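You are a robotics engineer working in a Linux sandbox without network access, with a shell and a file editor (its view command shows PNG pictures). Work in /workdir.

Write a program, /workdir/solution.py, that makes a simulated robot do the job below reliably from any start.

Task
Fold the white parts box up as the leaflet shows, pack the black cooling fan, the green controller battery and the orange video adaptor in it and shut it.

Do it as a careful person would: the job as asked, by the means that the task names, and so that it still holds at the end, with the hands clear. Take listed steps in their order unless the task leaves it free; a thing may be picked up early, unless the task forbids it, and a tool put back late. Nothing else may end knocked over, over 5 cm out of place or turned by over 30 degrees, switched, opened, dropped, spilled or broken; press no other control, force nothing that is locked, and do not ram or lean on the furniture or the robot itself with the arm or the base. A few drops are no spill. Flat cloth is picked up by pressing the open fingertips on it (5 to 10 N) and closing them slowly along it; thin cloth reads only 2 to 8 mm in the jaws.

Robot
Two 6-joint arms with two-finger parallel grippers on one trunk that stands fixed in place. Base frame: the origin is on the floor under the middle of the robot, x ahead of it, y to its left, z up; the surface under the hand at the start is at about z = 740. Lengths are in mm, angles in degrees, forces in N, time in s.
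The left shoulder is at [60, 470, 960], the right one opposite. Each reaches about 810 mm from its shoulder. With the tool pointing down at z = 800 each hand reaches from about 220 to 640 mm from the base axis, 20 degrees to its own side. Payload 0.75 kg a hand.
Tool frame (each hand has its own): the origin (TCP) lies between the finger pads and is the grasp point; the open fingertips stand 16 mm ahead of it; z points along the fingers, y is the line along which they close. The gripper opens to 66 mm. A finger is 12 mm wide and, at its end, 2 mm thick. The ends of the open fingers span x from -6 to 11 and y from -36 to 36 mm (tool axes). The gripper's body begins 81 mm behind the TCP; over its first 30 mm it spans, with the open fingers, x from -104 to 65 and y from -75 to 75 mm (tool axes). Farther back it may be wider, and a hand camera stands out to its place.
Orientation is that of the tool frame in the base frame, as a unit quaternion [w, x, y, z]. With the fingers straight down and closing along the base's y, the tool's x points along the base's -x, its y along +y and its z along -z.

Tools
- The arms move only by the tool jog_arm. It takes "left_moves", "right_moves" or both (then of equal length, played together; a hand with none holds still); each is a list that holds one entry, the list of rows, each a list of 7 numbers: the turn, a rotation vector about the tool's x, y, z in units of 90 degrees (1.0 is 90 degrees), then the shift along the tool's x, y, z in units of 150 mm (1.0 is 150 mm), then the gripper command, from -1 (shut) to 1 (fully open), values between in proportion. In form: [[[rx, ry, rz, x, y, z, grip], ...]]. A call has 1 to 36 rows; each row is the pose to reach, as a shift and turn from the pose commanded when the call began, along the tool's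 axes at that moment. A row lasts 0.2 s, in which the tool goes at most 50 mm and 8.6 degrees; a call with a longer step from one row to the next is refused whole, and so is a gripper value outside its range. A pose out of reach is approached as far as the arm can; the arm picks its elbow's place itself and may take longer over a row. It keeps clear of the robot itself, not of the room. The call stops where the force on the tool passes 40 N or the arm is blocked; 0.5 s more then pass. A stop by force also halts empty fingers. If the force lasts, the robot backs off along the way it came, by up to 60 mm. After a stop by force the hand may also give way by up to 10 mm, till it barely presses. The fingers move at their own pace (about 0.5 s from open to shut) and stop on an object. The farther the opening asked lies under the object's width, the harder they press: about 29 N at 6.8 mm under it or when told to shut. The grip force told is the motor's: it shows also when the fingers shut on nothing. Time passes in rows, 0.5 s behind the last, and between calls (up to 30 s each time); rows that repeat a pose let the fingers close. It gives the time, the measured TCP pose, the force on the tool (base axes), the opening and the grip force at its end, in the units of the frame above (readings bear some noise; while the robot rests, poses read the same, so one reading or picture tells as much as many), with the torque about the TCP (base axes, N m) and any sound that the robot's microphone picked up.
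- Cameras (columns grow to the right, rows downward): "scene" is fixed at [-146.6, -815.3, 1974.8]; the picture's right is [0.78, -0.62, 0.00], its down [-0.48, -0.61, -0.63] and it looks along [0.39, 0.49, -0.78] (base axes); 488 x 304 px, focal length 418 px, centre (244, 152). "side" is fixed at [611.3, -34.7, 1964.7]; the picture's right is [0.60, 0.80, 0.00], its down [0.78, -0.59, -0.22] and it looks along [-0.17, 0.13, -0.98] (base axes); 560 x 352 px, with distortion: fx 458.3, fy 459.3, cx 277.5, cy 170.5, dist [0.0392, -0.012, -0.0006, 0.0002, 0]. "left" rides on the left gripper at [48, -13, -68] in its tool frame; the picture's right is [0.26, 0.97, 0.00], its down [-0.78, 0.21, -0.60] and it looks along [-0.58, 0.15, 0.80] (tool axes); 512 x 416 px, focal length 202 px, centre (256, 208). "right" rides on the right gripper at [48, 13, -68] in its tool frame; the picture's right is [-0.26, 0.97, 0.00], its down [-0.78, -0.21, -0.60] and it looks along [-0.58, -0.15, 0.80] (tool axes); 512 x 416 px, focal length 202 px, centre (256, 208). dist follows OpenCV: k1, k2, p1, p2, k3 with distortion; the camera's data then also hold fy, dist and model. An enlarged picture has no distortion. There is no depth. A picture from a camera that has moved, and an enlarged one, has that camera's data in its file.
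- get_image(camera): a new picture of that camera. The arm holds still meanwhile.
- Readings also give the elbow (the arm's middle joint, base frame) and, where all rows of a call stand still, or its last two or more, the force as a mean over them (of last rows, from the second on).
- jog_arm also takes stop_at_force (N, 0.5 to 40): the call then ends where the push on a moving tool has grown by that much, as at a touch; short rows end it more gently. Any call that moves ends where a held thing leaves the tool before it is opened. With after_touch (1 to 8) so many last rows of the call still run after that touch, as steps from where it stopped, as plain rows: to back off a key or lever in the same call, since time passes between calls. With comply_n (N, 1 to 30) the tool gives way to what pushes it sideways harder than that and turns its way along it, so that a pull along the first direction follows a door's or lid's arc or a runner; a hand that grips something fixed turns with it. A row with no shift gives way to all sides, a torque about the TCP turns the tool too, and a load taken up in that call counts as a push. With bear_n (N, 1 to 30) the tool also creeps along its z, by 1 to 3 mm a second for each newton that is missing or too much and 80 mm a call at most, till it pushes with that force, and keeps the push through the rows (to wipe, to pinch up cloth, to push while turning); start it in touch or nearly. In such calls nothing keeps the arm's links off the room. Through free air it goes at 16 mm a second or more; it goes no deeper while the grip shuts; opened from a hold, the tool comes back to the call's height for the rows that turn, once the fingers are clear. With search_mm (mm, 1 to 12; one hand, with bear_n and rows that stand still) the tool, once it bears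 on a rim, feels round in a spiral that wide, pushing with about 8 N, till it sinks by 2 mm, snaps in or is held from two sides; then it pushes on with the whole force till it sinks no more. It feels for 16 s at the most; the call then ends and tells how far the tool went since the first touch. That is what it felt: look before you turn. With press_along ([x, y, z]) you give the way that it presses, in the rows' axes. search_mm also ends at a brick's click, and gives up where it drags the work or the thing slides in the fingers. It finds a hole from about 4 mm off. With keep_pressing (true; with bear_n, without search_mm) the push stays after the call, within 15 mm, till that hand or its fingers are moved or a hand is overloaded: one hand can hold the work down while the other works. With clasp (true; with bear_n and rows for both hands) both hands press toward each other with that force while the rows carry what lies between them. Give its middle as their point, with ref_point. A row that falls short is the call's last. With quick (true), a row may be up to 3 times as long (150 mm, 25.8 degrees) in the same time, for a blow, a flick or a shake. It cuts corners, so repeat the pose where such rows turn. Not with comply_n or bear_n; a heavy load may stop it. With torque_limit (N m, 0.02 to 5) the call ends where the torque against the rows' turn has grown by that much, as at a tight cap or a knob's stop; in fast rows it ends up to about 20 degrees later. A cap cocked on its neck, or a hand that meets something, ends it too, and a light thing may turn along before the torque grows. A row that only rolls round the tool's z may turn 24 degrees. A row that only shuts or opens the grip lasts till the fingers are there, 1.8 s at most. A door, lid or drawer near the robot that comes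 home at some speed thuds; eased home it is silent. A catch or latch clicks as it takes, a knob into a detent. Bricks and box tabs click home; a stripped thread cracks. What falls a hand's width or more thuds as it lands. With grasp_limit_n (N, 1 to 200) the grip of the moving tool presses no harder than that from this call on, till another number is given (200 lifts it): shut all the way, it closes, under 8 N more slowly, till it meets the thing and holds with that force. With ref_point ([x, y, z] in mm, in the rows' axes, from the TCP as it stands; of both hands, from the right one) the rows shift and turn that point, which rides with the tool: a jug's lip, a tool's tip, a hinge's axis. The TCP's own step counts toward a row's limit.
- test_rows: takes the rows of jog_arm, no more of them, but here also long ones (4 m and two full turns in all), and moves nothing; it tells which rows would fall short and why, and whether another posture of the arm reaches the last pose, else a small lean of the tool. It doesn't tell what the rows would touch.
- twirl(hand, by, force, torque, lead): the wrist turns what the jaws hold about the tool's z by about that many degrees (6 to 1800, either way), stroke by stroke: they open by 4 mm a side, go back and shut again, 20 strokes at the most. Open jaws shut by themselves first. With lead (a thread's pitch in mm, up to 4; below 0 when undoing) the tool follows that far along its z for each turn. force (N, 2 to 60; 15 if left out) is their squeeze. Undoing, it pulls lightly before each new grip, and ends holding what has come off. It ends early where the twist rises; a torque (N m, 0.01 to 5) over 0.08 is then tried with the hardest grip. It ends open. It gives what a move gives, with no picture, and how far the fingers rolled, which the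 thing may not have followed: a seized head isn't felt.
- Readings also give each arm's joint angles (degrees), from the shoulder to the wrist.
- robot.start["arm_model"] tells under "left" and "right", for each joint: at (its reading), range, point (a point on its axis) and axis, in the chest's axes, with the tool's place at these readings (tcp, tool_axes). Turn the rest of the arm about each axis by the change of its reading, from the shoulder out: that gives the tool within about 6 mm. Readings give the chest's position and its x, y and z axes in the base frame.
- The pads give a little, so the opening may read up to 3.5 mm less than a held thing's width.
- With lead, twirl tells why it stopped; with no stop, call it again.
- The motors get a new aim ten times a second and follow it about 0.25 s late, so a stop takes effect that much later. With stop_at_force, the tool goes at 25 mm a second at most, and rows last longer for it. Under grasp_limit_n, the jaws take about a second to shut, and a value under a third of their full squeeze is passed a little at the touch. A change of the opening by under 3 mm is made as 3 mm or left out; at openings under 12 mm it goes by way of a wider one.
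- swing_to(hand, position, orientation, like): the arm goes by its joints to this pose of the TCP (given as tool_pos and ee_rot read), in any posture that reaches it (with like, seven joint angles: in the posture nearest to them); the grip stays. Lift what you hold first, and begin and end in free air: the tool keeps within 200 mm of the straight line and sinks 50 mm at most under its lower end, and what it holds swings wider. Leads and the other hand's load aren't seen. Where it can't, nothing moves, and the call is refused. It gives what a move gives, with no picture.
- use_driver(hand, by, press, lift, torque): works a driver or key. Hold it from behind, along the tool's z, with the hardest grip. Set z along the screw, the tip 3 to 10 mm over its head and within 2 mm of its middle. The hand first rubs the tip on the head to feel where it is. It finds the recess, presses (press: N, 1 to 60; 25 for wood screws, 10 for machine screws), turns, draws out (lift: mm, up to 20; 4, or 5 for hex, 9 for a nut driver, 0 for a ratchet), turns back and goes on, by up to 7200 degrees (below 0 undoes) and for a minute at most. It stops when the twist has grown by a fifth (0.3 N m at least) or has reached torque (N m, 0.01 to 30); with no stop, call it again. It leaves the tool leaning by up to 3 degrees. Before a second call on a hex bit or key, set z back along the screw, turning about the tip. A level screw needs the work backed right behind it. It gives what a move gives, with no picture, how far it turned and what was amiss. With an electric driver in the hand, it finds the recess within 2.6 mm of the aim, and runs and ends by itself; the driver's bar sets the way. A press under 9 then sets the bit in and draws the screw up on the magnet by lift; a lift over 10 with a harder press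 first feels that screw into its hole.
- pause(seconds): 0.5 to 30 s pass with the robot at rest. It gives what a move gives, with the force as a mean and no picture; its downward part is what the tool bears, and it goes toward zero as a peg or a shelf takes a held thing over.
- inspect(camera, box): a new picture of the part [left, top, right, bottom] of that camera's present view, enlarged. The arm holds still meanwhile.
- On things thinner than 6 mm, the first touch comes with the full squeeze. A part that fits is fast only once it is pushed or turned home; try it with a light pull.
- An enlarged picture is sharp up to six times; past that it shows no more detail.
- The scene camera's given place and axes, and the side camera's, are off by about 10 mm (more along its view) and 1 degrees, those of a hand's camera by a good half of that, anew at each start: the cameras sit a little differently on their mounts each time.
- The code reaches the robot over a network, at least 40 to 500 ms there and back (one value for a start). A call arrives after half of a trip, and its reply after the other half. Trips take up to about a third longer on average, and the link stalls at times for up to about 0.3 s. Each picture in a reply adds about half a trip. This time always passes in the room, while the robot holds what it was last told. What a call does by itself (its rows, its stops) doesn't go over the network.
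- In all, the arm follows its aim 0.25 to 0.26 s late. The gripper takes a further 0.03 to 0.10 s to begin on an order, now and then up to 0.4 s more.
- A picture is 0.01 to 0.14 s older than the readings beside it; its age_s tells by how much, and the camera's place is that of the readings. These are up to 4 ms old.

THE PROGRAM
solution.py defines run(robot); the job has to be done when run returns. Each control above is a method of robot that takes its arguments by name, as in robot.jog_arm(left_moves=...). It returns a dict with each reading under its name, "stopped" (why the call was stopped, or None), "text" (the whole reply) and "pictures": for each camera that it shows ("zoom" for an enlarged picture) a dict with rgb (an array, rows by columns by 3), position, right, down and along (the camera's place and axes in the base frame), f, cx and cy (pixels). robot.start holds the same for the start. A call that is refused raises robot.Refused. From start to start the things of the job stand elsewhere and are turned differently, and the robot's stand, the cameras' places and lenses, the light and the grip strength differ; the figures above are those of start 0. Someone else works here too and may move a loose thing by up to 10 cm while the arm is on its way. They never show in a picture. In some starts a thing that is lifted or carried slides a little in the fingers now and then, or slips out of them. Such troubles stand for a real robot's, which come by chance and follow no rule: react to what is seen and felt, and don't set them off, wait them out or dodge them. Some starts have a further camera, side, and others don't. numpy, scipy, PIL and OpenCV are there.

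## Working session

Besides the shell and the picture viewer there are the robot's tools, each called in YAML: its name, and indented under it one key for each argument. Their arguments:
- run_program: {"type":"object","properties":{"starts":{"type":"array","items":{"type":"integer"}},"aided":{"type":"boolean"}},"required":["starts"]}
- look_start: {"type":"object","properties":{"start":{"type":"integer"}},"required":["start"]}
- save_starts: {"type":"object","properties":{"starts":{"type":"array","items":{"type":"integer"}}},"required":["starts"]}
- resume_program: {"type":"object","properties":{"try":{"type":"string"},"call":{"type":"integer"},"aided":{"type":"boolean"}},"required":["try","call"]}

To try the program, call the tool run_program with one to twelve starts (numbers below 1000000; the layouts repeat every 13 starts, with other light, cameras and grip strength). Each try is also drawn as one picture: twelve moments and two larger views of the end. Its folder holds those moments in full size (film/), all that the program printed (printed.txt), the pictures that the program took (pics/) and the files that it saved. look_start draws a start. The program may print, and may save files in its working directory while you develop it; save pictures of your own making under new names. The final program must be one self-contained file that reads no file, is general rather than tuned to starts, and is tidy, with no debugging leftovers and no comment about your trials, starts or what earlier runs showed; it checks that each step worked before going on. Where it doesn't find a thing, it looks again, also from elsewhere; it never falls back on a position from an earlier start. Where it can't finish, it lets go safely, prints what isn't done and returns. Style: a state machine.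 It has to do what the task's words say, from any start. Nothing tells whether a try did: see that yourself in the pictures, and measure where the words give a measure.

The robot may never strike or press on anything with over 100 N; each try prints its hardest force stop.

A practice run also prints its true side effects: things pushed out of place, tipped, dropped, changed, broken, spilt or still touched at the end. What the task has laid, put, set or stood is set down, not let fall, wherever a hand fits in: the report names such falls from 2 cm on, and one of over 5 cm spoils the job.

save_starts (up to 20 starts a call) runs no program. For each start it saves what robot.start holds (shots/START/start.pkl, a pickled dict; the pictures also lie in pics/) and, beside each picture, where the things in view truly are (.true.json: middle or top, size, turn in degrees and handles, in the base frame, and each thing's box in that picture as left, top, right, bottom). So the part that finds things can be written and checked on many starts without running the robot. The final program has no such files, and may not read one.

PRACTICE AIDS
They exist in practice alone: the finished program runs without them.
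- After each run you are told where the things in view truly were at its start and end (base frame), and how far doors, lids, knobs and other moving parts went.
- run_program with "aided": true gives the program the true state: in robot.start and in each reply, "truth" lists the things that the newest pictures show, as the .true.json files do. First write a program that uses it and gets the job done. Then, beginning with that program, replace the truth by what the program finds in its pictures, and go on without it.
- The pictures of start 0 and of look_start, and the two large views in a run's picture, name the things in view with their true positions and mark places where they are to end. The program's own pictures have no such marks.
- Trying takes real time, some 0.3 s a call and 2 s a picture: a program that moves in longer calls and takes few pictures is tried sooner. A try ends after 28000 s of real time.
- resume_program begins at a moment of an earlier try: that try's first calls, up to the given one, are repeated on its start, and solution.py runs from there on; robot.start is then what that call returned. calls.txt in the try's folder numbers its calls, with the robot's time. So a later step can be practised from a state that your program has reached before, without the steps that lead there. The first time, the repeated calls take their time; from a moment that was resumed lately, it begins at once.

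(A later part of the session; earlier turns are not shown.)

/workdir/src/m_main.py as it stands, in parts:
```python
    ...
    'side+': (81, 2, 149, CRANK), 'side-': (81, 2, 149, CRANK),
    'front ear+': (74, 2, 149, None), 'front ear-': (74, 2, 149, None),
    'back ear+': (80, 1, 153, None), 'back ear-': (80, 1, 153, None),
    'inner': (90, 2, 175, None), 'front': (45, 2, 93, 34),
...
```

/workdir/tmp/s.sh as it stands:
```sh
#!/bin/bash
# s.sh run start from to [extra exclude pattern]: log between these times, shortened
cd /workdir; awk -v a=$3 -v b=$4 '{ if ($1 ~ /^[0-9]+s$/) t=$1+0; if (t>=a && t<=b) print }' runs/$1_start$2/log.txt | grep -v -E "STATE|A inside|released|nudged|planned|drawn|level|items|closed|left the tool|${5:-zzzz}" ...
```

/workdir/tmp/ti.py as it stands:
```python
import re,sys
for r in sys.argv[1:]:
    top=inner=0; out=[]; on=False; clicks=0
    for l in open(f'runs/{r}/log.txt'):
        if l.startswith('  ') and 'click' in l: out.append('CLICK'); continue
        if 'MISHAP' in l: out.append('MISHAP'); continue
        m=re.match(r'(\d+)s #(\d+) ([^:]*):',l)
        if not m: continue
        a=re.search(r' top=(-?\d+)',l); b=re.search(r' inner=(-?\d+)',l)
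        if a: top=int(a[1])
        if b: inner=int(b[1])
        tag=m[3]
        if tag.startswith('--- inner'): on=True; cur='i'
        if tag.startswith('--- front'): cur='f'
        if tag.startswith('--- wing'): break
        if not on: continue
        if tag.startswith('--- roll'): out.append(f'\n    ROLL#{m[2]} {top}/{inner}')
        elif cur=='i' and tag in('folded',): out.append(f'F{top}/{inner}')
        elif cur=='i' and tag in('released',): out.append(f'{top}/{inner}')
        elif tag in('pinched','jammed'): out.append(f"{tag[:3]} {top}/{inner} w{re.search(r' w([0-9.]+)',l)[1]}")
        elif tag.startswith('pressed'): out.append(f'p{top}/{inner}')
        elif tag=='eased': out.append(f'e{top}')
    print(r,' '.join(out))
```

```bash
cd /workdir; W=200 tmp/s.sh 103 25 490 1260
```

```text
500s see #178 n477 0.89 d[-0.8 0.7] -0.2 side-=74-0 be-=83-1 
500s #178 --- slide left pinch [89.8 0. 25.7] to [375. 285. 205.]: [369, 326] -160 
506s see #180 hov n177 0.80 d[-0.3 -0.3] 0.0 
518s see #185 n371 0.86 d[-1.5 -0.1] 0.2 side+=83-1 
524s see #187 hov n111 0.83 d[-1. 1.4] 0.2 
524s #187 --- inner left 1 at 0: [368, 282] -155 
551s see #197 n517 0.87 d[-0.3 0.2] 0.4 inner=1-1 
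558s see #199 hov n117 0.84 d[-0.5 1. ] 0.2 
558s #199 --- inner left 1 at 0: [370, 280] -155 
579s #206 cranked: [370, 280] -155 top=5 inner=42 | l e[-1.3 2.4 -1.6] F[-8 8 20] w40.3 g9.2
586s see #209 n575 0.90 d[-0.6 0.8] 0.2 inner=17-3 
592s see #211 hov n117 0.85 d[0. 0.9] -0.0 
592s #211 --- inner left 1 at 14: [370, 280] -155 
612s #217 cranked: [372, 277] -155 inner=57 | l e[-0.3 0.7 -1.3] F[-6 4 18] w39.2 g4.6
623s see #220 n424 0.90 d[0. 0.4] 0.1 inner=29-0 
631s see #222 hov n117 0.85 d[-0.1 1.1] -0.1 
631s #222 --- inner left 1 at 29: [372, 277] -155 
651s #228 cranked: [367, 282] -155 front=4 top=10 inner=110 | l e[-1.2 -3.7 -6.4] F[-5 3 4] w3.3 g7.0
659s see #231 n607 0.89 d[-0.3 0.8] 0.3 inner=62-2 
664s see #233 hov n190 0.84 d[-0.7 1.2] 0.1 
664s #233 --- inner left 1 at 60: [369, 279] -155 
691s first 31.1
691s #245 folded: [369, 278] -155 fe+=76 top=6 inner=141 | l e[0.7 -1. -0.6] F[-3 4 23] w21.1 g10.8
709s first 31.1
709s #257 folded: [370, 278] -155 fe+=74 top=4 inner=135 | l e[-3.5 8. -0.1] F[-4 8 27] w14.4 g0.1
715s see #260 n409 0.89 d[0.1 0.9] 0.2 inner=81+1 
720s see #262 hov n174 0.78 d[-1.1 1.2] 0.4 
720s #262 --- inner left 1 at 82: [371, 276] -155 
748s first 30.3
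748s #274 folded: [372, 274] -155 fe+=77 fe-=77 inner=146 | l e[-0.4 0.4 0. ] F[-4 4 23] w17.8 g11.3
762s first 30.3
762s #282 folded: [372, 273] -155 | l e[-0.9 1.8 0.1] F[-7 6 25] w16.3 g7.6
770s see #285 n466 0.82 d[-0.4 1. ] -0.3 inner=88+2 
778s see #287 hov n262 0.82 d[-0.8 1.3] -0.3 
778s #287 --- front left 1 at 0: [374, 270] -154 
798s #294 cranked: [379, 259] -154 side+=78 front=32 inner=108 | l e[-1.3 -1.6 -3.3] F[-6 7 12] w44.8 g7.4
807s see #297 n432 0.85 d[-0.4 -0.1] -0.0 front=17-3 inner=88+3 
814s see #299 hov n240 0.77 d[-0. 0.6] 0.2 
814s #299 --- front left 1 at 13: [379, 258] -154 
836s #305 cranked: [382, 254] -154 side+=76 fe+=84 fe-=84 front=72 | l e[-0.4 0.4 -1. ] F[-4 6 16] w53.3 g5.2
844s see #308 n528 0.91 d[-0.7 1.3] 0.1 front=39-3 inner=88+3 
851s see #310 hov n201 0.84 d[-0.3 0.2] 0.0 
851s #310 --- front left 1 at 36: [382, 253] -154 
863s #315 folded: [383, 251] -154 fe+=121 fe-=119 front=96 inner=77 | l e[-0.3 -0.4 -0.8] F[-8 9 18] w42.5 g0.0
876s see #319 n369 0.90 d[-0.6 0. ] -0.0 front=53-1 inner=78+1 
892s #324 --- carry battery right lean 0 skew 0 lift 26 to [465. -220.]: [384, 249] -154 
897s #326 taken: [384, 249] -154 | r e[-1.7 -3.2 -3.7] F[2 2 -6] w33.3 g17.4
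900s #327 carried: [384, 249] -154 | r e[0.6 -4.1 -1.8] F[11 6 -5] w33.3 g17.8
902s #328 down: [384, 249] -154 | r e[-0.5 -3.6 -1.4] F[-2 -2 5] w33.3 g17.2
905s #330 --- slide left pinch [93.3 -35. 24.9] to [345. 45. 250.]: [384, 249] -154 
913s see #333 hov n317 0.85 d[-0.5 0.5] 0.2 
930s see #338 n398 0.89 d[0.2 1.7] 0.1 side+=83-0 
930s #338 --- slide left pinch [-93.4 0. 24.9] to [360. 30. 345.]: [339, 39] -110 side+=83 fe+=82 front=51
940s see #340 hov n177 0.83 d[-0.2 1.3] -0.2 
963s see #346 n363 0.86 d[1.5 0.1] -0.3 side-=84-1 inner=78+5 
963s #346 --- roll: [350, 27] -15 side-=84 fe-=82
970s see #348 hov n195 0.87 d[0.6 -1.8] -0.2 
976s #349 squared: [350, 27] -15 | l e[1.6 -0.3 -0.4] F[0 -1 -6] w43.7 g0.0
977s see #351 hov n176 0.84 d[0.6 -2. ] 0.2 
982s #352 squared: [349, 26] -15 front=49 | l e[0.7 1.4 -0.3] F[-1 -1 -6] w44.0 g0.2
990s #355 held: [349, 26] -15 | l e[0.4 0.6 -1.5] F[-2 2 13] w0.0 g23.4
993s see #357 hov n183 0.88 d[-0.7 -1.6] 0.0 
1013s #367 pinched: [350, 26] -15 side+=88 fe+=90 fe-=90 front=91 top=40 inner=127 | r e[-2.3 5.6 2.1] F[7 11 1] w12.9 g19.8 || e[1.1 1. -1.6] F[-2 3 15]
1015s #368 rocked 0: [350, 26] -15 top=50 inner=125 | r e[-2.6 4. 1.5] F[-1 1 4] w9.2 g29.5 || e[1.1 0.9 -1.5] F[-2 3 16]
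1016s #369 rocked 4.0: [350, 26] -15 top=58 inner=121 | r e[-3.1 2. 0.7] F[-7 -12 16] w8.5 g29.5 || e[1.2 1. -1.6] F[-1 2 15]
1018s #370 rocked 8: [350, 26] -15 | r e[-3.5 0.3 1.5] F[-12 -16 7] w9.6 g29.8 || e[1.2 1.1 -1.6] F[0 2 16]
1019s #371 rocked 0: [350, 26] -15 | r e[-2.6 3.3 -0.8] F[8 14 5] w8.1 g30.6 || e[1.2 1. -1.6] F[-2 2 16]
1021s #372 rocked 0: [350, 26] -15 | r e[-2.5 3.3 -0.7] F[8 14 4] w8.1 g29.9 || e[1.2 1. -1.6] F[-1 3 16]
1022s #373 rocked 5.0: [350, 26] -15 top=60 | r e[-2.9 1.3 -0.6] F[-6 -10 12] w8.9 g30.5 || e[1.2 1. -1.6] F[-1 2 14]
1024s #374 rocked 10: [350, 26, 745] -15 t2 back=2 | r e[-2.2 0.6 6.1] F[-12 -17 8] w9.6 g29.7 || e[1.4 1.3 -1.6] F[-2 1 15]
1025s #375 rocked 0: [351, 26] -15 | r e[-1.1 3.3 -2.2] F[10 16 3] w8.1 g30.0 || e[1.6 1.4 -1.5] F[-3 3 16]
1026s #376 rocked 0: [351, 26] -15 | r e[-1.1 3.4 -2.2] F[10 15 2] w8.1 g30.5 || e[1.5 1.3 -1.5] F[-1 2 16]
1028s #377 rocked 6.0: [350, 26] -15 | r e[-2.7 0.5 -2.2] F[-7 -12 8] w9.2 g30.4 || e[1.3 0.8 -1.5] F[-2 1 14]
1029s #378 rocked 12: [352, 26, 747] -15 t4 inner=119 back=4 | r e[-0.4 0.6 9.7] F[-12 -18 9] w9.6 g30.0 || e[2.1 1.8 -1.7] F[-2 1 15]
1031s #379 rocked 0: [351, 26] -15 | r e[-1.5 2.7 -3.5] F[10 15 1] w8.1 g30.4 || e[1.4 1.1 -1.2] F[-1 1 15]
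1032s #380 rocked 0: [351, 26] -15 | r e[-1.7 2.6 -3.5] F[11 16 1] w8.1 g30.0 || e[1.3 0.9 -1.2] F[-2 1 15]
1034s #381 rocked 6.0: [350, 25] -15 | r e[-3. -0.1 -3.4] F[-7 -12 7] w9.2 g30.3 || e[1.1 -0. -1.5] F[-1 0 14]
1035s #382 rocked 12: [352, 26, 748] -15 t5 | r e[-0. 0.2 9.5] F[-13 -18 8] w9.6 g29.9 || e[1.9 1.2 -1.3] F[0 1 14]
1036s #383 rocked 0: [350, 25] -15 | r e[-2.5 1.8 -5. ] F[11 16 0] w8.1 g30.2 || e[0.9 -0.2 -1.4] F[-1 0 14]
1051s see #388 n397 0.87 d[1.2 -0.1] -0.1 side+=83-1 side-=84-0 front=53+3 inner=113-2 
1051s #388 --- roll: [349, 23] -15 side+=83 fe+=82 fe-=83 front=53 top=31 inner=81
1065s see #391 hov n167 0.80 d[0.2 -1.8] -0.3 
1070s #392 squared: [348, 23] -15 | l e[0.4 -0. -0.6] F[0 -1 -6] w44.0 g0.0
1072s see #394 hov n127 0.78 d[1.4 0. ] -0.1 
1077s #395 squared: [347, 23] -15 | l e[0.3 0.3 0.7] F[0 -1 -6] w43.7 g0.0
1084s #398 held: [347, 23] -15 | l e[0.3 0.4 -1.5] F[1 1 15] w0.0 g23.7
1088s see #400 hov n173 0.80 d[0.5 -1.2] -0.1 
1107s #410 pinched: [348, 24] -15 side+=88 fe+=90 fe-=90 front=91 top=54 inner=122 | r e[-3.9 4.6 -1.4] F[6 9 -1] w10.0 g10.2 || e[1.3 1.1 -1.6] F[-2 2 14]
1109s #411 rocked 0: [348, 24] -15 top=58 | r e[-3.8 4. -1.7] F[8 12 7] w8.5 g15.6 || e[1.2 1.1 -1.6] F[-2 2 15]
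1110s #412 rocked 4.0: [348, 24] -15 top=60 inner=120 | r e[-4.5 2.2 -1.8] F[-6 -9 13] w8.9 g16.8 || e[1.4 1.1 -1.6] F[-1 2 14]
1112s #413 rocked 8: [348, 24] -15 t1 | r e[-4.2 0.9 -0.4] F[-12 -17 8] w9.6 g29.9 || e[1.5 1.3 -1.6] F[-2 2 14]
1113s #414 rocked 0: [349, 24] -15 | r e[-3.4 4. -3.1] F[8 15 3] w8.1 g30.0 || e[1.5 1.3 -1.6] F[-2 2 16]
1114s #415 rocked 0: [349, 24] -15 | r e[-3.5 4. -3.1] F[9 14 1] w8.1 g30.3 || e[1.5 1.2 -1.6] F[-2 2 15]
1116s #416 rocked 5.0: [348, 23] -15 | r e[-4.1 1.5 -3. ] F[-8 -11 9] w8.9 g29.7 || e[1.3 0.8 -1.6] F[-1 0 13]
1117s #417 rocked 10: [350, 24, 745] -15 t3 | r e[-2.2 1.1 4.9] F[-12 -16 8] w9.6 g29.6 || e[1.8 1.7 -1.7] F[-1 1 14]
1119s #418 rocked 0: [350, 23] -15 | r e[-2.2 3.4 -4. ] F[11 15 0] w8.1 g29.5 || e[1.6 1.3 -1.6] F[-1 1 15]
1120s #419 rocked 0: [349, 23] -15 | r e[-2.3 3.4 -4.1] F[9 14 0] w8.1 g29.8 || e[1.6 1.2 -1.6] F[-2 1 14]
1122s #420 rocked 6.0: [349, 23] -15 | r e[-3.7 0.7 -3.8] F[-8 -11 7] w9.2 g29.7 || e[1.2 0.8 -1.5] F[0 0 14]
1123s #421 rocked 12: [350, 23, 748] -15 t5 | r e[-1.3 1.2 9.6] F[-12 -16 8] w9.6 g29.9 || e[2. 1.3 -1.6] F[0 0 13]
1125s #422 rocked 0: [349, 22] -15 | r e[-3.4 2.5 -5.4] F[10 14 0] w8.1 g29.8 || e[1.1 0.3 -1.5] F[-2 0 14]
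1126s #423 rocked 0: [349, 22] -15 | r e[-3.5 2.6 -5.5] F[9 16 0] w8.1 g30.3 || e[1. 0.2 -1.5] F[0 0 13]
1128s #424 rocked 6.0: [348, 22] -15 | r e[-4.3 -0.2 -4.9] F[-9 -14 8] w9.2 g30.0 || e[0.9 -0.1 -1.6] F[0 0 12]
1129s #425 rocked 12: [351, 23, 748] -15 t5 | r e[-0.6 0.4 8.3] F[-12 -18 7] w9.6 g30.4 || e[2. 1.2 -1.4] F[0 0 13]
1130s #426 rocked 0: [349, 22] -15 | r e[-2.8 2.3 -6.8] F[11 15 -1] w8.1 g30.2 || e[1.1 -0. -1.6] F[-1 0 14]
1146s see #431 n353 0.83 d[-0.1 1.3] -0.0 side+=83-0 side-=84-1 front=53+3 inner=112+1 
1146s #431 --- roll: [348, 20] -15 side+=83 fe+=82 fe-=83 front=53 top=31 inner=81
1161s see #434 hov n164 0.81 d[0.8 -0.3] 0.1 
1167s #435 squared: [347, 21] -15 | l e[0.1 0.5 -0. ] F[1 0 -6] w43.7 g0.1
1173s see #437 hov n201 0.82 d[1. 0.3] -0.3 
1178s #438 squared: [346, 21] -15 | l e[0.8 0.8 0.6] F[0 0 -6] w44.0 g0.0
1185s #441 held: [346, 21] -15 | l e[0.6 0. -1.5] F[-4 1 14] w0.0 g23.0
1188s see #443 hov n163 0.78 d[0.1 -1.3] 0.3 
1214s #457 pinched: [347, 22] -15 side+=88 fe+=90 fe-=90 front=91 top=56 inner=121 | r e[-6.1 5.4 -1.8] F[6 11 -1] w9.6 g7.5 || e[2.2 1. -1.6] F[0 0 15]
1215s #458 rocked 0: [347, 22] -15 top=58 | r e[-6.1 4.9 -1.9] F[4 9 2] w8.1 g29.8 || e[2.2 0.9 -1.5] F[1 0 14]
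1217s #459 rocked 4.0: [347, 22] -15 | r e[-6.3 3.7 -1.9] F[-7 -9 12] w8.9 g30.2 || e[2.2 1. -1.6] F[0 0 13]
1218s #460 rocked 8: [348, 22] -15 t1 top=60 | r e[-5.9 2.3 -0.2] F[-11 -15 9] w9.6 g29.7 || e[2.5 1.1 -1.6] F[1 0 14]
1220s #461 rocked 0: [348, 22] -15 | r e[-5.2 5. -3.2] F[8 15 3] w8.1 g29.6 || e[2.4 1. -1.6] F[1 2 14]
1221s #462 rocked 0: [348, 22] -15 | r e[-5.3 4.9 -3.2] F[8 15 2] w8.1 g29.9 || e[2.4 1. -1.6] F[1 2 14]
1223s #463 rocked 5.0: [348, 22] -15 | r e[-5.5 2.7 -3.1] F[-7 -10 12] w8.9 g30.4 || e[2.4 0.9 -1.6] F[0 0 13]
1224s #464 rocked 10: [349, 22, 745] -15 t3 inner=119 | r e[-3.8 2.2 4.2] F[-12 -16 9] w9.6 g30.3 || e[2.7 1.5 -1.7] F[1 0 14]
1226s #465 rocked 0: [349, 22] -15 | r e[-4.1 4.4 -4.3] F[9 17 0] w8.1 g29.7 || e[2.4 1.1 -1.5] F[1 0 14]
1227s #466 rocked 0: [348, 21] -15 | r e[-4.5 4.3 -4.5] F[9 14 -1] w8.1 g30.1 || e[2.1 0.6 -1.5] F[0 0 14]
1229s #467 rocked 6.0: [348, 21] -15 | r e[-5.6 1.2 -4.1] F[-8 -12 7] w9.2 g30.0 || e[1.6 -0.2 -1.3] F[0 0 12]
1230s #468 rocked 12: [351, 21, 748] -14 t5 | r e[-1.8 1.7 8.7] F[-12 -18 9] w9.6 g29.5 || e[2.7 1.4 -1.5] F[1 1 13]
1232s #469 rocked 0: [349, 20] -14 | r e[-2.9 3.5 -5.7] F[11 16 0] w8.1 g30.1 || e[1.9 0.5 -1.6] F[0 0 13]
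1233s #470 rocked 0: [349, 20] -14 | r e[-3.1 3.4 -5.8] F[9 15 -1] w8.1 g29.7 || e[1.8 0.3 -1.6] F[-1 0 14]
1235s #471 rocked 6.0: [349, 20] -14 | r e[-4.2 1.1 -4.9] F[-8 -11 7] w9.2 g29.9 || e[1.7 0.1 -1.6] F[0 0 12]
1236s #472 rocked 12: [351, 21, 748] -14 t5 | r e[-1.1 1.4 8.1] F[-13 -17 9] w9.6 g29.8 || e[2.6 1.1 -1.5] F[0 1 12]
1238s #473 rocked 0: [349, 20] -14 | r e[-3.7 2.9 -6.7] F[10 15 0] w8.1 g30.0 || e[1.4 -0.2 -1.8] F[0 0 14]
1254s see #478 n350 0.85 d[0.9 0.8] -0.2 side+=83-1 side-=84-1 front=53+3 inner=113-4 
```

```bash
cd /workdir; for s in 15 18 20 21 23 24 26 27 29 30 32; do echo "== $s"; grep -E "pinched|rocked|jammed|--- roll" runs/103_start$s/log.txt | grep -v "first" | sed -e 's/  */ /g; s/\[ /[/g; s/front ear/fe/g; s/back ear/be/g; s/, 74[012]\]/]/; s/||.*//' | cut -c1-150 | head -14; done
```

```text
== 15
1109s #475 --- roll: [340, 47] -10 
1151s #496 pinched: [344, 47] -9 side+=89 fe+=90 fe-=90 front=89 top=88 inner=73 | r e[-4.2 6.8 4.1] F[6 10 2] w16.4 g24.5 
1152s #497 rocked 0: [344, 47] -9 inner=75 | r e[-4.2 6.4 4.2] F[2 6 9] w16.1 g23.6 
1154s #498 rocked 4.0: [344, 47] -9 top=86 inner=77 | r e[-4.5 5.1 4. ] F[-8 -10 12] w16.9 g24.3 
1155s #499 rocked 8: [344, 47] -9 t1 front=91 top=81 inner=82 | r e[-4.5 4.6 5.5] F[-11 -14 7] w17.7 g24.1 
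1157s #500 rocked 0: [344, 47] -9 top=70 inner=107 | r e[-4.4 4.3 3.6] F[6 9 12] w9.9 g18.9 
1158s #501 rocked 0: [344, 47] -9 | r e[-4.4 4.3 3.6] F[5 8 11] w9.9 g18.9 
1159s #502 rocked 5.0: [344, 47] -9 | r e[-4.7 2.2 3.5] F[-10 -14 11] w10.7 g20.9 
1160s #503 rocked 10: [346, 47, 743] -9 t1 inner=109 | r e[-2.6 1.2 7. ] F[-14 -19 7] w11.2 g22.4 
1161s #504 rocked 0: [346, 47] -9 | r e[-1.9 3.6 1.7] F[10 13 7] w8.6 g15.5 
1163s #505 rocked 0: [346, 47] -9 | r e[-1.8 3.6 1.6] F[8 13 7] w8.6 g16.1 
1164s #506 rocked 6.0: [346, 47] -9 top=79 inner=101 | r e[-2.1 1.8 1.3] F[-9 -12 6] w9.6 g17.9 
1165s #507 rocked 12: [348, 47, 746] -8 t4 back=4 | r e[-0.2 1.1 10.9] F[-14 -19 6] w10.4 g20.3 
1166s #508 rocked 0: [347, 46] -8 | r e[-1.3 3.1 -0.7] F[12 17 2] w8.6 g16.4 
== 18
779s #293 --- roll: [373, 19] -10 side-=84 fe-=82
828s #318 pinched: [376, 19] -9 side+=89 fe+=90 fe-=90 front=90 top=85 inner=77 | r e[-4.1 6.8 -0.9] F[11 12 -2] w17.4 g26.5 
829s #319 rocked 0: [376, 19] -9 front=88 inner=79 | r e[-4.2 5.8 -1.5] F[10 14 3] w16.6 g27.0 
830s #320 rocked 4.0: [376, 19] -9 front=91 top=79 inner=86 | r e[-4.3 4.8 -1.5] F[-7 -8 9] w17.0 g27.1 
832s #321 rocked 8: [376, 19, 744] -9 t2 top=77 inner=88 back=2 | r e[-4.6 3.7 3.1] F[-12 -15 7] w17.4 g27.1 
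833s #322 rocked 0: [376, 19] -9 top=72 inner=108 | r e[-4.1 2.3 -2.6] F[8 12 6] w8.5 g27.2 
834s #323 rocked 0: [376, 19] -9 | r e[-4.1 2.3 -2.6] F[5 10 6] w8.5 g26.9 
836s #324 rocked 5.0: [376, 19] -9 top=79 inner=102 | r e[-4.3 0.5 -2.6] F[-11 -15 9] w9.2 g27.1 
837s #325 rocked 10: [379, 20, 745] -9 t3 | r e[-0.4 0.2 5.2] F[-14 -19 7] w9.6 g26.5 
838s #326 rocked 0: [379, 20] -9 | r e[-0.3 2.8 -4.3] F[12 15 3] w8.5 g26.9 
== 20
758s #302 --- roll: [369, 3] -9 side-=84
817s #333 pinched: [369, 7] -10 side+=89 fe+=90 fe-=90 front=89 top=85 inner=79 | r e[-2.9 5.1 0.6] F[10 10 1] w16.5 g22.8 
819s #334 rocked 0: [369, 7] -10 top=83 inner=82 | r e[-3. 4.9 0.5] F[6 9 5] w15.9 g22.1 
820s #335 rocked 4.0: [369, 7] -10 front=91 top=78 inner=87 | r e[-3. 3.8 0.4] F[-6 -9 12] w16.2 g23.0 
821s #336 rocked 8: [369, 7] -10 fe+=92 fe-=92 | r e[-3.4 2.2 0.7] F[-11 -14 8] w17.7 g23.0 
822s #337 rocked 0: [369, 7] -10 fe+=90 fe-=90 top=70 inner=110 | r e[-3. 2.1 -0.8] F[7 9 7] w8.7 g18.0 
824s #338 rocked 0: [369, 7] -10 | r e[-3.1 2.1 -0.8] F[7 10 6] w8.7 g17.9 
825s #339 rocked 5.0: [369, 7] -10 top=78 inner=102 | r e[-3.4 -0.2 -0.7] F[-9 -13 14] w9.6 g19.6 
826s #340 rocked 10: [371, 7, 744] -9 t2 top=80 back=2 | r e[-0.7 -1.3 3.6] F[-14 -18 6] w10.5 g22.7 
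827s #341 rocked 0: [371, 7] -9 | r e[-0.3 2.3 -2.3] F[12 14 3] w8.7 g17.8 
== 21
935s #311 --- roll: [351, 22] -14 side-=81 fe-=80 front=50
1011s #344 pinched: [353, 24] -14 side+=88 fe+=91 fe-=91 be+=81 front=91 top=74 inner=94 | r e[-2.6 5.7 1.5] F[9 10 3] w13.6 g20.1 
1012s #345 rocked 0: [353, 24] -14 top=72 inner=98 | r e[-2.6 4.7 1.3] F[6 8 7] w12.9 g17.5 
1014s #346 rocked 4.0: [353, 24] -14 inner=100 | r e[-2.9 3.1 1.4] F[-6 -8 15] w13.3 g18.8 
1015s #347 rocked 8: [353, 24] -14 top=70 | r e[-3.5 1.3 1.2] F[-11 -15 9] w14.3 g21.5 
1017s #348 rocked 0: [353, 24] -14 inner=110 | r e[-2.8 2.6 -0.7] F[8 11 6] w8.5 g22.4 
1019s #349 rocked 0: [353, 24] -14 | r e[-2.8 2.6 -0.7] F[7 11 6] w8.5 g22.6 
1020s #350 rocked 5.0: [353, 24] -14 top=75 inner=105 | r e[-3.2 0.8 -0.8] F[-9 -13 14] w9.2 g22.1 
1022s #351 rocked 10: [354, 24, 743] -14 t1 top=77 inner=103 | r e[-2.4 -0.7 2.6] F[-12 -16 6] w10.5 g22.3 
1023s #352 rocked 0: [354, 24] -13 | r e[-1.3 3. -2.4] F[8 13 4] w8.5 g21.7 
1025s #353 rocked 0: [354, 24] -13 inner=105 | r e[-1.3 3. -2.4] F[8 12 5] w8.5 g21.9 
1026s #354 rocked 6.0: [354, 24] -13 top=79 inner=101 | r e[-1.7 0.6 -2.3] F[-6 -11 9] w9.5 g21.9 
1028s #355 rocked 12: [356, 25, 746] -13 t3 back=3 | r e[0.2 -0.3 6.8] F[-13 -17 7] w10.5 g22.7 
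1030s #356 rocked 0: [355, 24] -13 | r e[-0.4 3.2 -4.3] F[11 14 2] w8.5 g21.2 
== 23
858s #320 --- roll: [366, 5] -10 side-=83 front=46 top=53
942s #355 pinched: [365, 7] -10 fe+=90 fe-=90 front=90 top=82 inner=82 | r e[-3.8 7.1 0.8] F[8 9 1] w15.8 g32.9 
943s #356 rocked 0: [365, 7] -10 inner=85 | r e[-3.8 6.5 0.7] F[0 3 5] w15.1 g33.1 
944s #357 rocked 4.0: [365, 7] -10 top=77 inner=89 | r e[-3.8 5.2 0.6] F[-7 -8 13] w15.7 g32.8 
946s #358 rocked 8: [365, 7] -10 fe+=92 fe-=92 inner=91 | r e[-3.9 3.6 0.7] F[-11 -14 9] w16.6 g33.2 
948s #359 rocked 0: [365, 7] -10 fe+=90 fe-=90 top=71 inner=109 | r e[-3.6 3.5 -0.4] F[7 11 5] w8.3 g32.8 
949s #360 rocked 0: [365, 7] -10 | r e[-3.6 3.5 -0.4] F[6 11 6] w8.3 g32.9 
951s #361 rocked 5.0: [365, 7] -10 top=78 inner=102 | r e[-3.8 1.7 -0.6] F[-9 -11 12] w9.0 g33.4 
952s #362 rocked 10: [366, 7, 744] -9 t2 top=80 inner=100 back=2 | r e[-2.3 0.4 4.2] F[-12 -16 8] w10.1 g33.2 
954s #363 rocked 0: [367, 7] -9 | r e[-1.4 3.5 -2.1] F[12 14 3] w8.5 g32.6 
== 24
706s #257 --- roll: [362, 18] -20 side-=86 fe-=82
770s #289 pinched: [366, 21] -20 side+=89 fe+=90 fe-=90 be+=80 front=89 top=90 inner=72 | r e[-0.1 5.8 1.7] F[8 10 2] w16.9 g23.0 
771s #290 rocked 0: [366, 21] -20 top=87 inner=76 | r e[-0.4 5.2 1.6] F[9 14 6] w16.2 g22.4 
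772s #291 rocked 4.0: [366, 20] -20 | r e[-0.9 3.8 1.5] F[-5 -8 14] w17.3 g22.7 
774s #292 rocked 8: [366, 20] -20 front=91 top=81 inner=82 | r e[-1.2 2.9 1.5] F[-9 -12 6] w18.0 g22.6 
776s #293 rocked 0: [366, 20] -20 top=72 inner=109 | r e[-1.5 2.4 1.1] F[8 11 7] w8.6 g20.4 
777s #294 rocked 0: [366, 20] -20 | r e[-1.5 2.4 1.1] F[6 10 8] w8.6 g20.4 
778s #295 rocked 5.0: [366, 20] -20 top=78 inner=102 | r e[-2.1 0.6 0.7] F[-8 -12 16] w9.4 g22.2 
779s #296 rocked 10: [367, 21] -20 t1 top=80 | r e[-1.4 -1. 3. ] F[-13 -17 7] w10.4 g22.9 
781s #297 rocked 0: [367, 21] -20 | r e[0.4 2.7 -0.7] F[11 16 3] w8.6 g20.8 
== 26
1108s #363 --- roll: [340, 57] -14 side-=85 fe-=84
1175s #391 pinched: [341, 57] -14 side+=89 fe+=90 fe-=90 front=89 top=81 inner=84 | r e[-0.5 6.6 2.2] F[10 13 0] w15.1 g31.7 
1176s #392 rocked 0: [341, 57] -14 inner=88 | r e[-0.9 5.8 1.8] F[4 8 6] w14.3 g31.7 
1178s #393 rocked 4.0: [341, 57] -14 front=91 top=75 inner=93 | r e[-1.3 5.1 2. ] F[-5 -7 12] w14.3 g31.8 
1180s #394 rocked 8: [341, 57, 743] -14 t1 fe+=92 fe-=92 | r e[-1. 4.1 5.6] F[-10 -13 7] w15.1 g32.3 
1182s #395 rocked 0: [342, 57] -14 fe+=90 fe-=90 top=71 inner=109 | r e[-1.5 3.7 0.8] F[9 13 8] w8.4 g31.7 
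1183s #396 rocked 0: [342, 57] -14 | r e[-1.5 3.7 0.8] F[8 12 8] w8.1 g32.0 
1185s #397 rocked 5.0: [342, 57] -14 top=77 inner=103 | r e[-1.8 2. 0.5] F[-7 -11 13] w8.9 g32.2 
1186s #398 rocked 10: [342, 57, 745] -14 t2 top=80 inner=100 back=2 | r e[-0.8 1.2 7.1] F[-14 -19 7] w9.7 g31.9 
1188s #399 rocked 0: [343, 57] -14 | r e[-0. 3.8 -0.7] F[12 16 4] w8.4 g32.0 
== 27
928s #369 --- roll: [385, -7] -9 side-=84 fe-=82
987s #396 pinched: [387, -4] -9 side+=89 fe+=90 fe-=90 front=90 top=74 inner=93 | r e[-3.8 5.9 0.3] F[10 10 2] w14.4 g28.4 
988s #397 rocked 0: [387, -4] -9 top=70 inner=103 | r e[-4.4 4. -0.1] F[6 6 7] w11.6 g20.7 
989s #398 rocked 4.0: [387, -4] -9 inner=107 | r e[-4.5 2.2 -0.3] F[-9 -10 14] w11.2 g19.2 
991s #399 rocked 8: [387, -4] -9 | r e[-4.4 0.3 -0.2] F[-13 -16 9] w12.4 g23.2 
992s #400 rocked 0: [388, -4] -9 inner=110 | r e[-3.8 2.7 -1.6] F[9 11 6] w8.4 g29.1 
993s #401 rocked 0: [388, -4] -9 | r e[-3.8 2.7 -1.6] F[8 10 6] w8.4 g29.1 
994s #402 rocked 5.0: [388, -4] -9 top=76 inner=104 | r e[-3.9 1.1 -1.8] F[-10 -12 13] w9.2 g28.9 
996s #403 rocked 10: [390, -3, 744] -9 t2 top=80 inner=101 back=2 | r e[-1.6 0.2 3.9] F[-13 -16 8] w10.0 g29.1 
997s #404 rocked 0: [390, -3] -9 | r e[-1. 3.3 -3.1] F[12 13 3] w8.4 g29.1 
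== 29
1059s #375 --- roll: [378, 4] -10 side-=83
1118s #404 pinched: [380, 4] -9 side+=89 fe+=90 fe-=90 front=90 top=80 inner=84 | r e[-3.8 5.2 -0.4] F[8 9 1] w16.0 g23.9 
1120s #405 rocked 0: [380, 4] -9 top=78 inner=88 | r e[-3.9 4.4 -0.4] F[2 4 4] w15.1 g23.8 
1121s #406 rocked 4.0: [380, 4] -9 top=76 inner=91 | r e[-4. 3.1 -0.6] F[-8 -9 10] w15.6 g24.4 
1123s #407 rocked 8: [380, 4] -9 fe+=92 fe-=92 | r e[-3.9 1.7 0.4] F[-11 -16 7] w16.7 g23.6 
1125s #408 rocked 0: [380, 4] -9 fe+=90 fe-=90 top=70 inner=110 | r e[-3.5 1.7 -1.8] F[9 13 4] w8.6 g16.9 
1126s #409 rocked 0: [380, 4] -9 | r e[-3.6 1.7 -1.8] F[10 11 5] w8.6 g17.1 
1128s #410 rocked 5.0: [380, 4] -9 top=76 inner=104 | r e[-4.2 -0.4 -2. ] F[-9 -11 10] w9.4 g18.5 
1129s #411 rocked 10: [382, 4, 744] -8 t2 top=78 inner=102 back=2 | r e[-1.5 -1.2 3.3] F[-13 -17 5] w10.4 g21.2 
1131s #412 rocked 0: [381, 4] -8 | r e[-2. 1.8 -3.7] F[10 13 3] w8.6 g17.7 
== 30
891s #329 --- roll: [354, 9] -16 
957s #364 pinched: [357, 13] -16 side+=89 fe+=90 fe-=90 front=90 top=75 inner=92 | r e[-2.3 7.5 2.6] F[7 11 2] w13.7 g27.0 
958s #365 rocked 0: [357, 13] -16 top=73 inner=96 | r e[-2.5 6.6 2.9] F[4 7 8] w12.9 g27.1 
960s #366 rocked 4.0: [357, 13] -16 inner=98 | r e[-2.4 5. 2.9] F[-6 -9 16] w13.3 g27.4 
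961s #367 rocked 8: [357, 13] -16 top=68 inner=107 | r e[-3.1 2.5 2.7] F[-10 -16 12] w12.2 g25.8 
962s #368 rocked 0: [358, 13] -16 top=70 inner=110 | r e[-2.4 4.4 1. ] F[10 13 6] w8.4 g21.9 
963s #369 rocked 0: [358, 13] -16 | r e[-2.3 4.5 1. ] F[9 14 5] w8.4 g21.6 
965s #370 rocked 5.0: [357, 13] -16 top=76 inner=104 | r e[-2.8 2.6 1.1] F[-9 -12 14] w9.1 g24.1 
966s #371 rocked 10: [357, 13, 743] -16 t1 top=80 inner=101 | r e[-3. 1.1 4.9] F[-12 -17 7] w10.3 g26.9 
967s #372 rocked 0: [358, 13] -16 | r e[-2.1 4.5 -0.6] F[11 15 6] w8.7 g23.1 
== 32
805s #329 --- roll: [384, -6] -14 side-=81 fe-=80 front=50
863s #360 pinched: [387, -3] -13 side+=89 fe+=90 fe-=90 front=90 top=72 inner=98 | r e[-3.2 6.9 1.1] F[8 10 2] w12.6 g32.6 
865s #361 rocked 0: [387, -3] -13 inner=108 | r e[-3.4 4.2 1.2] F[-2 1 6] w8.2 g31.4 
866s #362 rocked 4.0: [387, -3] -13 top=78 inner=103 | r e[-3.5 2.6 1.3] F[-8 -11 16] w8.8 g32.8 
867s #363 rocked 8: [387, -3] -13 top=80 inner=101 | r e[-3.9 1.1 1.2] F[-12 -17 11] w9.9 g33.0 
868s #364 rocked 0: [387, -3] -13 | r e[-3.5 4.2 -0.1] F[8 11 7] w8.5 g32.2 
```

```bash
cd /workdir; python3 tmp/ti.py 103_start15 103_start18 103_start20 103_start21 103_start23 103_start24 103_start26 103_start27 103_start29 103_start30 103_start32; sed -n 1,261p src/g_fold.py
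```

```text
103_start15 4/17 4/28 2/38 F56/59 F86/44 48/41 F103/39 F67/41 59/39 
    ROLL#475 51/33 pin 88/73 w16.4 CLICK
103_start18 5/17 5/30 3/41 F52/64 F81/47 44/42 F69/40 F60/44 52/40 
    ROLL#293 47/39 pin 85/77 w17.4 CLICK
103_start20 6/16 6/28 4/38 F68/56 F108/34 60/41 
    ROLL#302 51/37 pin 85/79 w16.5 CLICK
103_start21 0/0 5/17 5/30 5/40 F62/50 F85/46 47/42 
    ROLL#311 42/38 pin 74/94 w13.6 CLICK
103_start23 MISHAP 9/16 5/28 5/62 F62/58 F82/42 45/42 F106/38 F106/30 62/40 
    ROLL#320 53/34 pin 82/82 w15.8 CLICK
103_start24 2/14 2/25 4/36 F88/38 F76/48 51/38 
    ROLL#257 49/34 pin 90/72 w16.9 CLICK
103_start26 6/18 6/29 2/39 F72/57 F79/47 55/41 
    ROLL#363 46/35 pin 81/84 w15.1 CLICK
103_start27 9/16 5/29 5/38 F61/58 F58/39 55/39 
    ROLL#369 48/36 pin 74/93 w14.4 CLICK
103_start29 6/16 4/28 4/38 F47/65 F58/42 52/42 
    ROLL#375 46/37 pin 80/84 w16.0 CLICK
103_start30 9/16 5/29 5/38 F56/58 F94/42 51/42 
    ROLL#329 44/37 pin 75/92 w13.7 CLICK
103_start32 9/17 5/30 5/39 F43/70 F99/38 53/38 
    ROLL#329 45/34 pin 72/98 w12.6 CLICK


# ---------------------------------------------------------------- folding at a crease that lies on the table

INNER, OUTER = -1, 1        # the finger toward the middle of the box, and the other one
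FLARE = 0.08                # a finger's inner face leans outward by this slope
CRANK = 42.0                # the most that the hand leans over the box
DRAW = 0.25
STEEP = 32.0                # from this angle on, a flap's edge slides up a closing finger
LENGTHS = {'side+': 44.5, 'side-': 44.5, 'wing+': 37.1, 'wing-': 37.1, 'flap': 36.5,
           'front': 45.1, 'top': 6.7, 'inner': 42.6}


class Crease:
    """A crease that lies on the table, as a frame to work in: outward from it, and height. A positive tilt leans the
    hand over the box."""

    def __init__(self, box, name, hand=1, aside=0.0):
        _, crease, way, _ = PANELS[name]
        self.box, self.name, self.hand = box, name, hand
        self.angle = max(0, box.folded(name))
        self.room = 27.0 if self.angle < 50 else LENGTHS[name]      # how far inside the crease a finger pins the card
        if name == 'inner':
            self.room = 3.5 if self.angle < STEEP else 29.0
        self.out = box.axes @ (*way, 0)
        self.origin = box.at(*crease) + np.cross(Z, self.out) * aside

    def at(self, out, height):
        return self.origin + self.out * out + Z * height

    def axes(self, tilt):
        return frame(self.out * sin(tilt) - Z * cos(tilt), self.hand * (self.out * cos(tilt) + Z * sin(tilt)))

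    def finger(self, which, opening):
        return TIP + Y * self.hand * which * opening / 2

    def pose(self, which, place, tilt, opening):
        """The hand's pose that has the tip of that finger at the place."""
        return place + self.axes(tilt) @ (TIP - self.finger(which, opening)), self.axes(tilt)

    def profile(self, angle):
        """The outer face of what hangs on the crease, folded by that angle: points (outward, height)."""
        riders = {name: self.box.angle[name] for name in ('top', 'inner') if self.name == 'front'}
        start, heading, points = vec(0, CARD / 2), 0.0, []
        for name, bend in {self.name: angle, **riders}.items():
            heading += bend
            way, face = vec(cos(heading), sin(heading)), vec(sin(heading), -cos(heading)) * CARD / 2
            points += [start + face + way * length for length in np.linspace(0, LENGTHS[name], 90)]
            start = start + way * LENGTHS[name]
        return np.array(points)

    def seen_by_hand(self, angle, inside, tilt):
        """With the inner fingertip on the card so far inside the crease: for each point of the profile the opening
        at which the outer finger meets it, and how far up that finger."""
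        points = self.profile(angle) - (-inside, CARD)
        up = points @ (-sin(tilt), cos(tilt))
        return points @ (cos(tilt), sin(tilt)) - FLARE * np.maximum(up, 0), up

    def opening(self, angle, inside, tilt):
        across, up = self.seen_by_hand(angle, inside, tilt)
        return across[up >= min(0, up.max() - 1)].max()

    def rolling(self, inside, tilt, most):
        """The angles, tilts and openings by which the flap goes up without sliding on the outer finger."""
        across, up = self.seen_by_hand(self.angle, inside, tilt)
        point, tilts = across.argmax(), np.arange(tilt, most + 0.1, 0.5)
        steps = []
        for angle in np.arange(self.angle, 180, 2.0):
            seen = np.array([self.seen_by_hand(angle, inside, now) for now in tilts])[:, :, point]
            best = np.abs(seen[:, 1] - up[point]).argmin()
            steps.append((angle, tilts[best], seen[best, 0]))
            if best == len(tilts) - 1 or angle - tilts[best] > 70:
                break
        return np.array(steps)


def flap_job(rig, name):
    def poses(hand):
        crease = Crease(Box(0, 0, 0), name, hand)
        steps = ((18, 95, 0, OPEN), (18, 0, -5, OPEN), (18, 0, CRANK / 2, OPEN), (18, 0, CRANK, 55), (27, 0, CRANK, 15))
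        return in_box_axes(crease.pose(INNER, crease.at(-inside, height), *rest) for inside, height, *rest in steps)

    return [[Way(arm, hand, poses(hand)) for arm in rig.arms for hand in (1, -1)]]


def heel(tilt):
    """How high a fingertip's inner edge stands when the finger leans on the card by that tilt."""
    return Z * 2.6 * (max(tilt, 0) / 45) ** 2.6


def come_down(rig, arm, crease, out, height, tilt, opening):
    """Brings the outer fingertip down to that place from above the flap."""
    above = crease.profile(crease.angle)[:, 1].max() + 14
    rig.play(Path(arm).to(*crease.pose(OUTER, crease.at(out, above), tilt, opening), grip=opening)
             .to(*crease.pose(OUTER, crease.at(out, height), tilt, opening), speed=70))


def land_level(rig, arm, crease):
    """Sets the open fingers down, one on the card and one just over the table outside its edge, and levels them by
    touch. Gives the hand's tilt."""
    inner, outer, level = crease.finger(INNER, OPEN), crease.finger(OUTER, OPEN), -np.degrees(CARD / OPEN)
    profile = crease.profile(crease.angle)
    out = profile[:, 0].max() + 4
    come_down(rig, arm, crease, out, 6, level - 2, OPEN)
    if crease.name == 'front':
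        out = (profile[:, 0] - FLARE * profile[:, 1]).max()
        rig.go(arm, *crease.pose(OUTER, crease.at(out - 1, 6), level - 2, OPEN), rows=2)
    rig.play(Path(arm).by(-6 * Z, speed=25).to(push=-14 * Z).wait(0.2))
    table = arm.at(outer)[2] - TABLE
    rig.play(Path(arm).to(*crease.pose(OUTER, crease.at(out, table + 2.3), level + 2, OPEN), rows=3).wait(0.2))
    card = arm.at(inner)[2] - TABLE
    tilt = np.degrees((table + 0.2 - card) / OPEN)
    for _ in range(3):
        rig.play(Path(arm).to(*crease.pose(INNER, crease.at(out - OPEN, card), tilt, OPEN), rows=2))
        gap = arm.at(outer)[2] - arm.at(inner)[2] + card - table
        if abs(gap - 0.15) < 0.2:
            break
        tilt -= np.degrees((gap - 0.15) / OPEN)
    rig.note('level', table, card - CARD, 'gap', gap)
    if crease.name == 'inner':
        opening = LENGTHS['inner'] + crease.room
        tilt *= OPEN / opening
        rig.play(Path(arm).to(grip=OPEN - 8).to(*crease.pose(INNER, crease.at(-crease.room, card), tilt, opening), grip=opening,
                                                 push=-9 * Z, rows=6).wait(0.4))
        rig.log('drawn', arm); rig.slip(arm, crease)
    return tilt


def land(rig, arm, crease):
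    """Sets the hand down astride the raised flap, its inner finger on the card. The outer finger nudges the flap
    first, which lines the box up with the hand. Gives how far inside the crease the inner finger stands."""
    profile = crease.profile(crease.angle)
    edge = (profile[:, 0] - FLARE * profile[:, 1]).max() + 0.3
    opening = min(OPEN, edge + crease.room)
    come_down(rig, arm, crease, profile[:, 0].max() + 7, CARD + 3, 0, min(OPEN, opening + 20))
    rig.play(Path(arm).to(*crease.pose(OUTER, crease.at(edge - 4, CARD + 3), 0, opening), grip=opening, rows=4))
    crease.origin += crease.out * ((arm.at(crease.finger(OUTER, opening)) - crease.origin) @ crease.out - edge)
    rig.log('nudged', arm); rig.slip(arm, crease)
    rig.play(Path(arm).to(*crease.pose(OUTER, crease.at(edge, CARD), 0, opening), rows=2).to(push=-14 * Z))
    rig.play(Path(arm).by(Z * np.clip((arm.at() - arm.goal())[2], -2, 2)))
    return opening - edge


def bearing(crease, tilt, extra=0.0):
    """The push on the pinning finger. A leaning finger slips, so the hand then draws the box inward too, and the
    table's friction holds it against the other finger."""
    return -(18 + tilt / 8 + extra) * (Z + crease.out * np.clip(tilt / 50, 0, 0.1 if crease.name == 'inner' else DRAW))


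def let_go(rig, arm, crease):
    """Lets the flap spring back against the opening hand, and lifts the hand off."""
    first, tilt = arm.opening, np.degrees(np.arcsin(arm.axes[:, 2] @ crease.out))
    pin = arm.at(crease.finger(INNER, first)) - heel(tilt)
    path = Path(arm).to(grip=first).to(*crease.pose(INNER, pin + heel(tilt), tilt, first), push=-8 * Z)
    for share in np.linspace(0, 1, 7)[1:]:
        now, opening = tilt + (min(tilt, 15) - tilt) * share, first + (OPEN - first) * min(1, 1.3 * share)
        path.to(*crease.pose(INNER, pin + heel(now), now, opening), grip=opening)
    rig.play(path.by(Z * 75, push=np.zeros(3)), grasp_limit_n=200)
    rig.log('released', arm)


def scoop(rig, arm, crease, most, squeeze, seconds):
    """Lifts a flap that lies low, to that angle at most: one finger pins the card, and the other takes the flap's edge
    up by friction as the hand leans over."""
    tilt = 0.0
    if crease.angle < 9:
        tilt = land_level(rig, arm, crease)
    else:
        land(rig, arm, crease)
    pinning = crease.finger(INNER, arm.grip)
    rig.play(Path(arm).to(push=bearing(crease, 0)).to(grip=0), grasp_limit_n=squeeze)
    rig.log('closed', arm)
    if crease.name == 'front':
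        crease.box.angle['inner'] = max(crease.box.angle['inner'], 88 - crease.box.angle['top'])
    inside = arm.opening + 1 - crease.opening(crease.angle, 0, -3)
    if inside > 0:
        pin = arm.at(crease.finger(INNER, arm.opening))
        pin[2], path = arm.goal(pinning)[2], Path(arm)
        steps = crease.rolling(inside, tilt, CRANK)
        path.grip = max(0, min(crease.opening(most, inside, steps[-1, 1]) - 3, steps[-1, 2] - 8))
        for now in np.linspace(tilt, steps[-1, 1], int((steps[-1, 1] - tilt) / 4) + 2)[1:]:
            opening = np.interp(now, steps[:, 1], steps[:, 2])
            path.to(*crease.pose(INNER, pin + heel(now), now, opening), push=bearing(crease, now))
        rig.play(path.wait(seconds))
        rig.note('planned', steps[-1], 'inside', inside); rig.slip(arm, crease)
        rig.log('cranked', arm)
    let_go(rig, arm, crease)


def fold_over(rig, arm, crease, extra, goal, most, seconds):
    """Folds a flap that stands well off the table on to the goal: one finger pins the card, with that extra force, and
    the other closes on the flap while the hand leans over, to that tilt at most. It leans early, so that it pushes far
    from the crease."""
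    inside = land(rig, arm, crease)
    pin, path = arm.goal(crease.finger(INNER, arm.grip)), Path(arm).to(push=bearing(crease, 0))
    for angle in np.linspace(crease.angle, goal, int((goal - crease.angle) / 5) + 4):
        tilt = np.interp(angle - min(goal, most + 78), (-55, 0), (0, most))
        opening = crease.opening(angle, inside, tilt)
        path.to(*crease.pose(INNER, pin + heel(tilt), tilt, opening), grip=opening - 1.5,
                push=bearing(crease, tilt, extra * min(1, 0.4 + tilt / most)))
    with contextlib.suppress(Stopped):
        rig.play(path.wait(0.6))
    rig.note('planned', goal, 'inside', inside, 'w', opening)
    rig.log('folded', arm); rig.slip(arm, crease)
    rig.pause(seconds)
    let_go(rig, arm, crease)


def fold_top(rig, arm, crease):
    """Folds the stiff crease of the wall's narrow top: one finger pins the front wall, and the other presses on the
    foot of the raised inner wall and takes it up and over by friction, stroke by stroke."""
    inside = land(rig, arm, crease)
    pin, path = arm.goal(crease.finger(INNER, arm.grip)), Path(arm).to(push=-26 * (Z + 0.1 * crease.out))
    for opening in np.linspace(arm.grip, inside + 3, 8)[1:]:
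        path.to(*crease.pose(INNER, pin, -2.5, opening), grip=opening)
    rig.play(path.to(grip=inside - 7).wait(0.8), grasp_limit_n=10)
    first = arm.opening
    pin[:2] = arm.at(crease.finger(INNER, first))[:2]
    for stroke, squeeze in enumerate((13, 16, 16)):
        if stroke:
            path = Path(arm).to(*crease.pose(INNER, pin + heel(tilt), tilt, first + 1), grip=first + 1, rows=3)
            rig.play(path.to(*crease.pose(INNER, pin, -2, first + 1), rows=2))
        for rise in (-1, 1, 3, 5, 6.5, 7):
            opening = max(arm.opening - 1, 12)
            tilt = np.degrees(np.arcsin(rise / opening))
            rig.play(Path(arm).to(*crease.pose(INNER, pin + heel(tilt), tilt, opening), grip=first - 15.5, rows=2), grasp_limit_n=squeeze)
        rig.pause(1)
        rig.note('first', first)
        rig.log('folded', arm)
        if stroke and arm.opening < first - 10.5:
            break
    let_go(rig, arm, crease)


def fold_flap(rig, name, goal, lean, later, earlier):
    """One stroke toward folding a flap so far that it rests where it should; tells whether it went to the goal.
    earlier: its angles before the earlier strokes. Each stroke pins harder, and one that is stuck is scooped anew."""
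    (arm, hand, *_), = stage(rig, flap_job(rig, name), later)
    rig.park(rig.other(arm))
    crease = Crease(rig.box, name, hand)
    hover(rig, arm, crease.at(10, 95), crease.axes(0))
    crease = Crease(rig.box.placed(*rig.box.place), name, hand)
    rig.log(f'--- {name} {arm.name} {hand} at {crease.angle:.0f}')
    stuck = name != 'inner' and len(earlier) in (3, 5, 7) and crease.angle < min(earlier[-2] + 4, 47)
    low = crease.angle < STEEP or stuck
    whole = not low and crease.angle >= (50 if goal > 110 and name != 'inner' else STEEP)
    highest = 0.66 * goal + 6 if whole else 76
    rig.doubts = {name: (max(0, crease.angle - 20), highest)}
    if name == 'front':
        rig.doubts['inner'] = rig.box.folded('inner') + vec(-8, 10)
    if low:
        scoop(rig, arm, crease, *((180, 11, 1) if crease.angle < 9 else (max(goal, 108), 8, 4)))
    elif name == 'inner':
        fold_top(rig, arm, crease)
    else:
        fold_over(rig, arm, crease, 4 * min(len(earlier), 3), *((goal, lean, 2) if whole else (105, 24, 1)))
    if name == 'inner':
        rig.box.angle['top'] = 58.0 if whole else crease.angle / 7
    rig.box.fold(name, crease.angle + 20 if low else highest - 18)
    survey(rig, arm)
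    return whole
```

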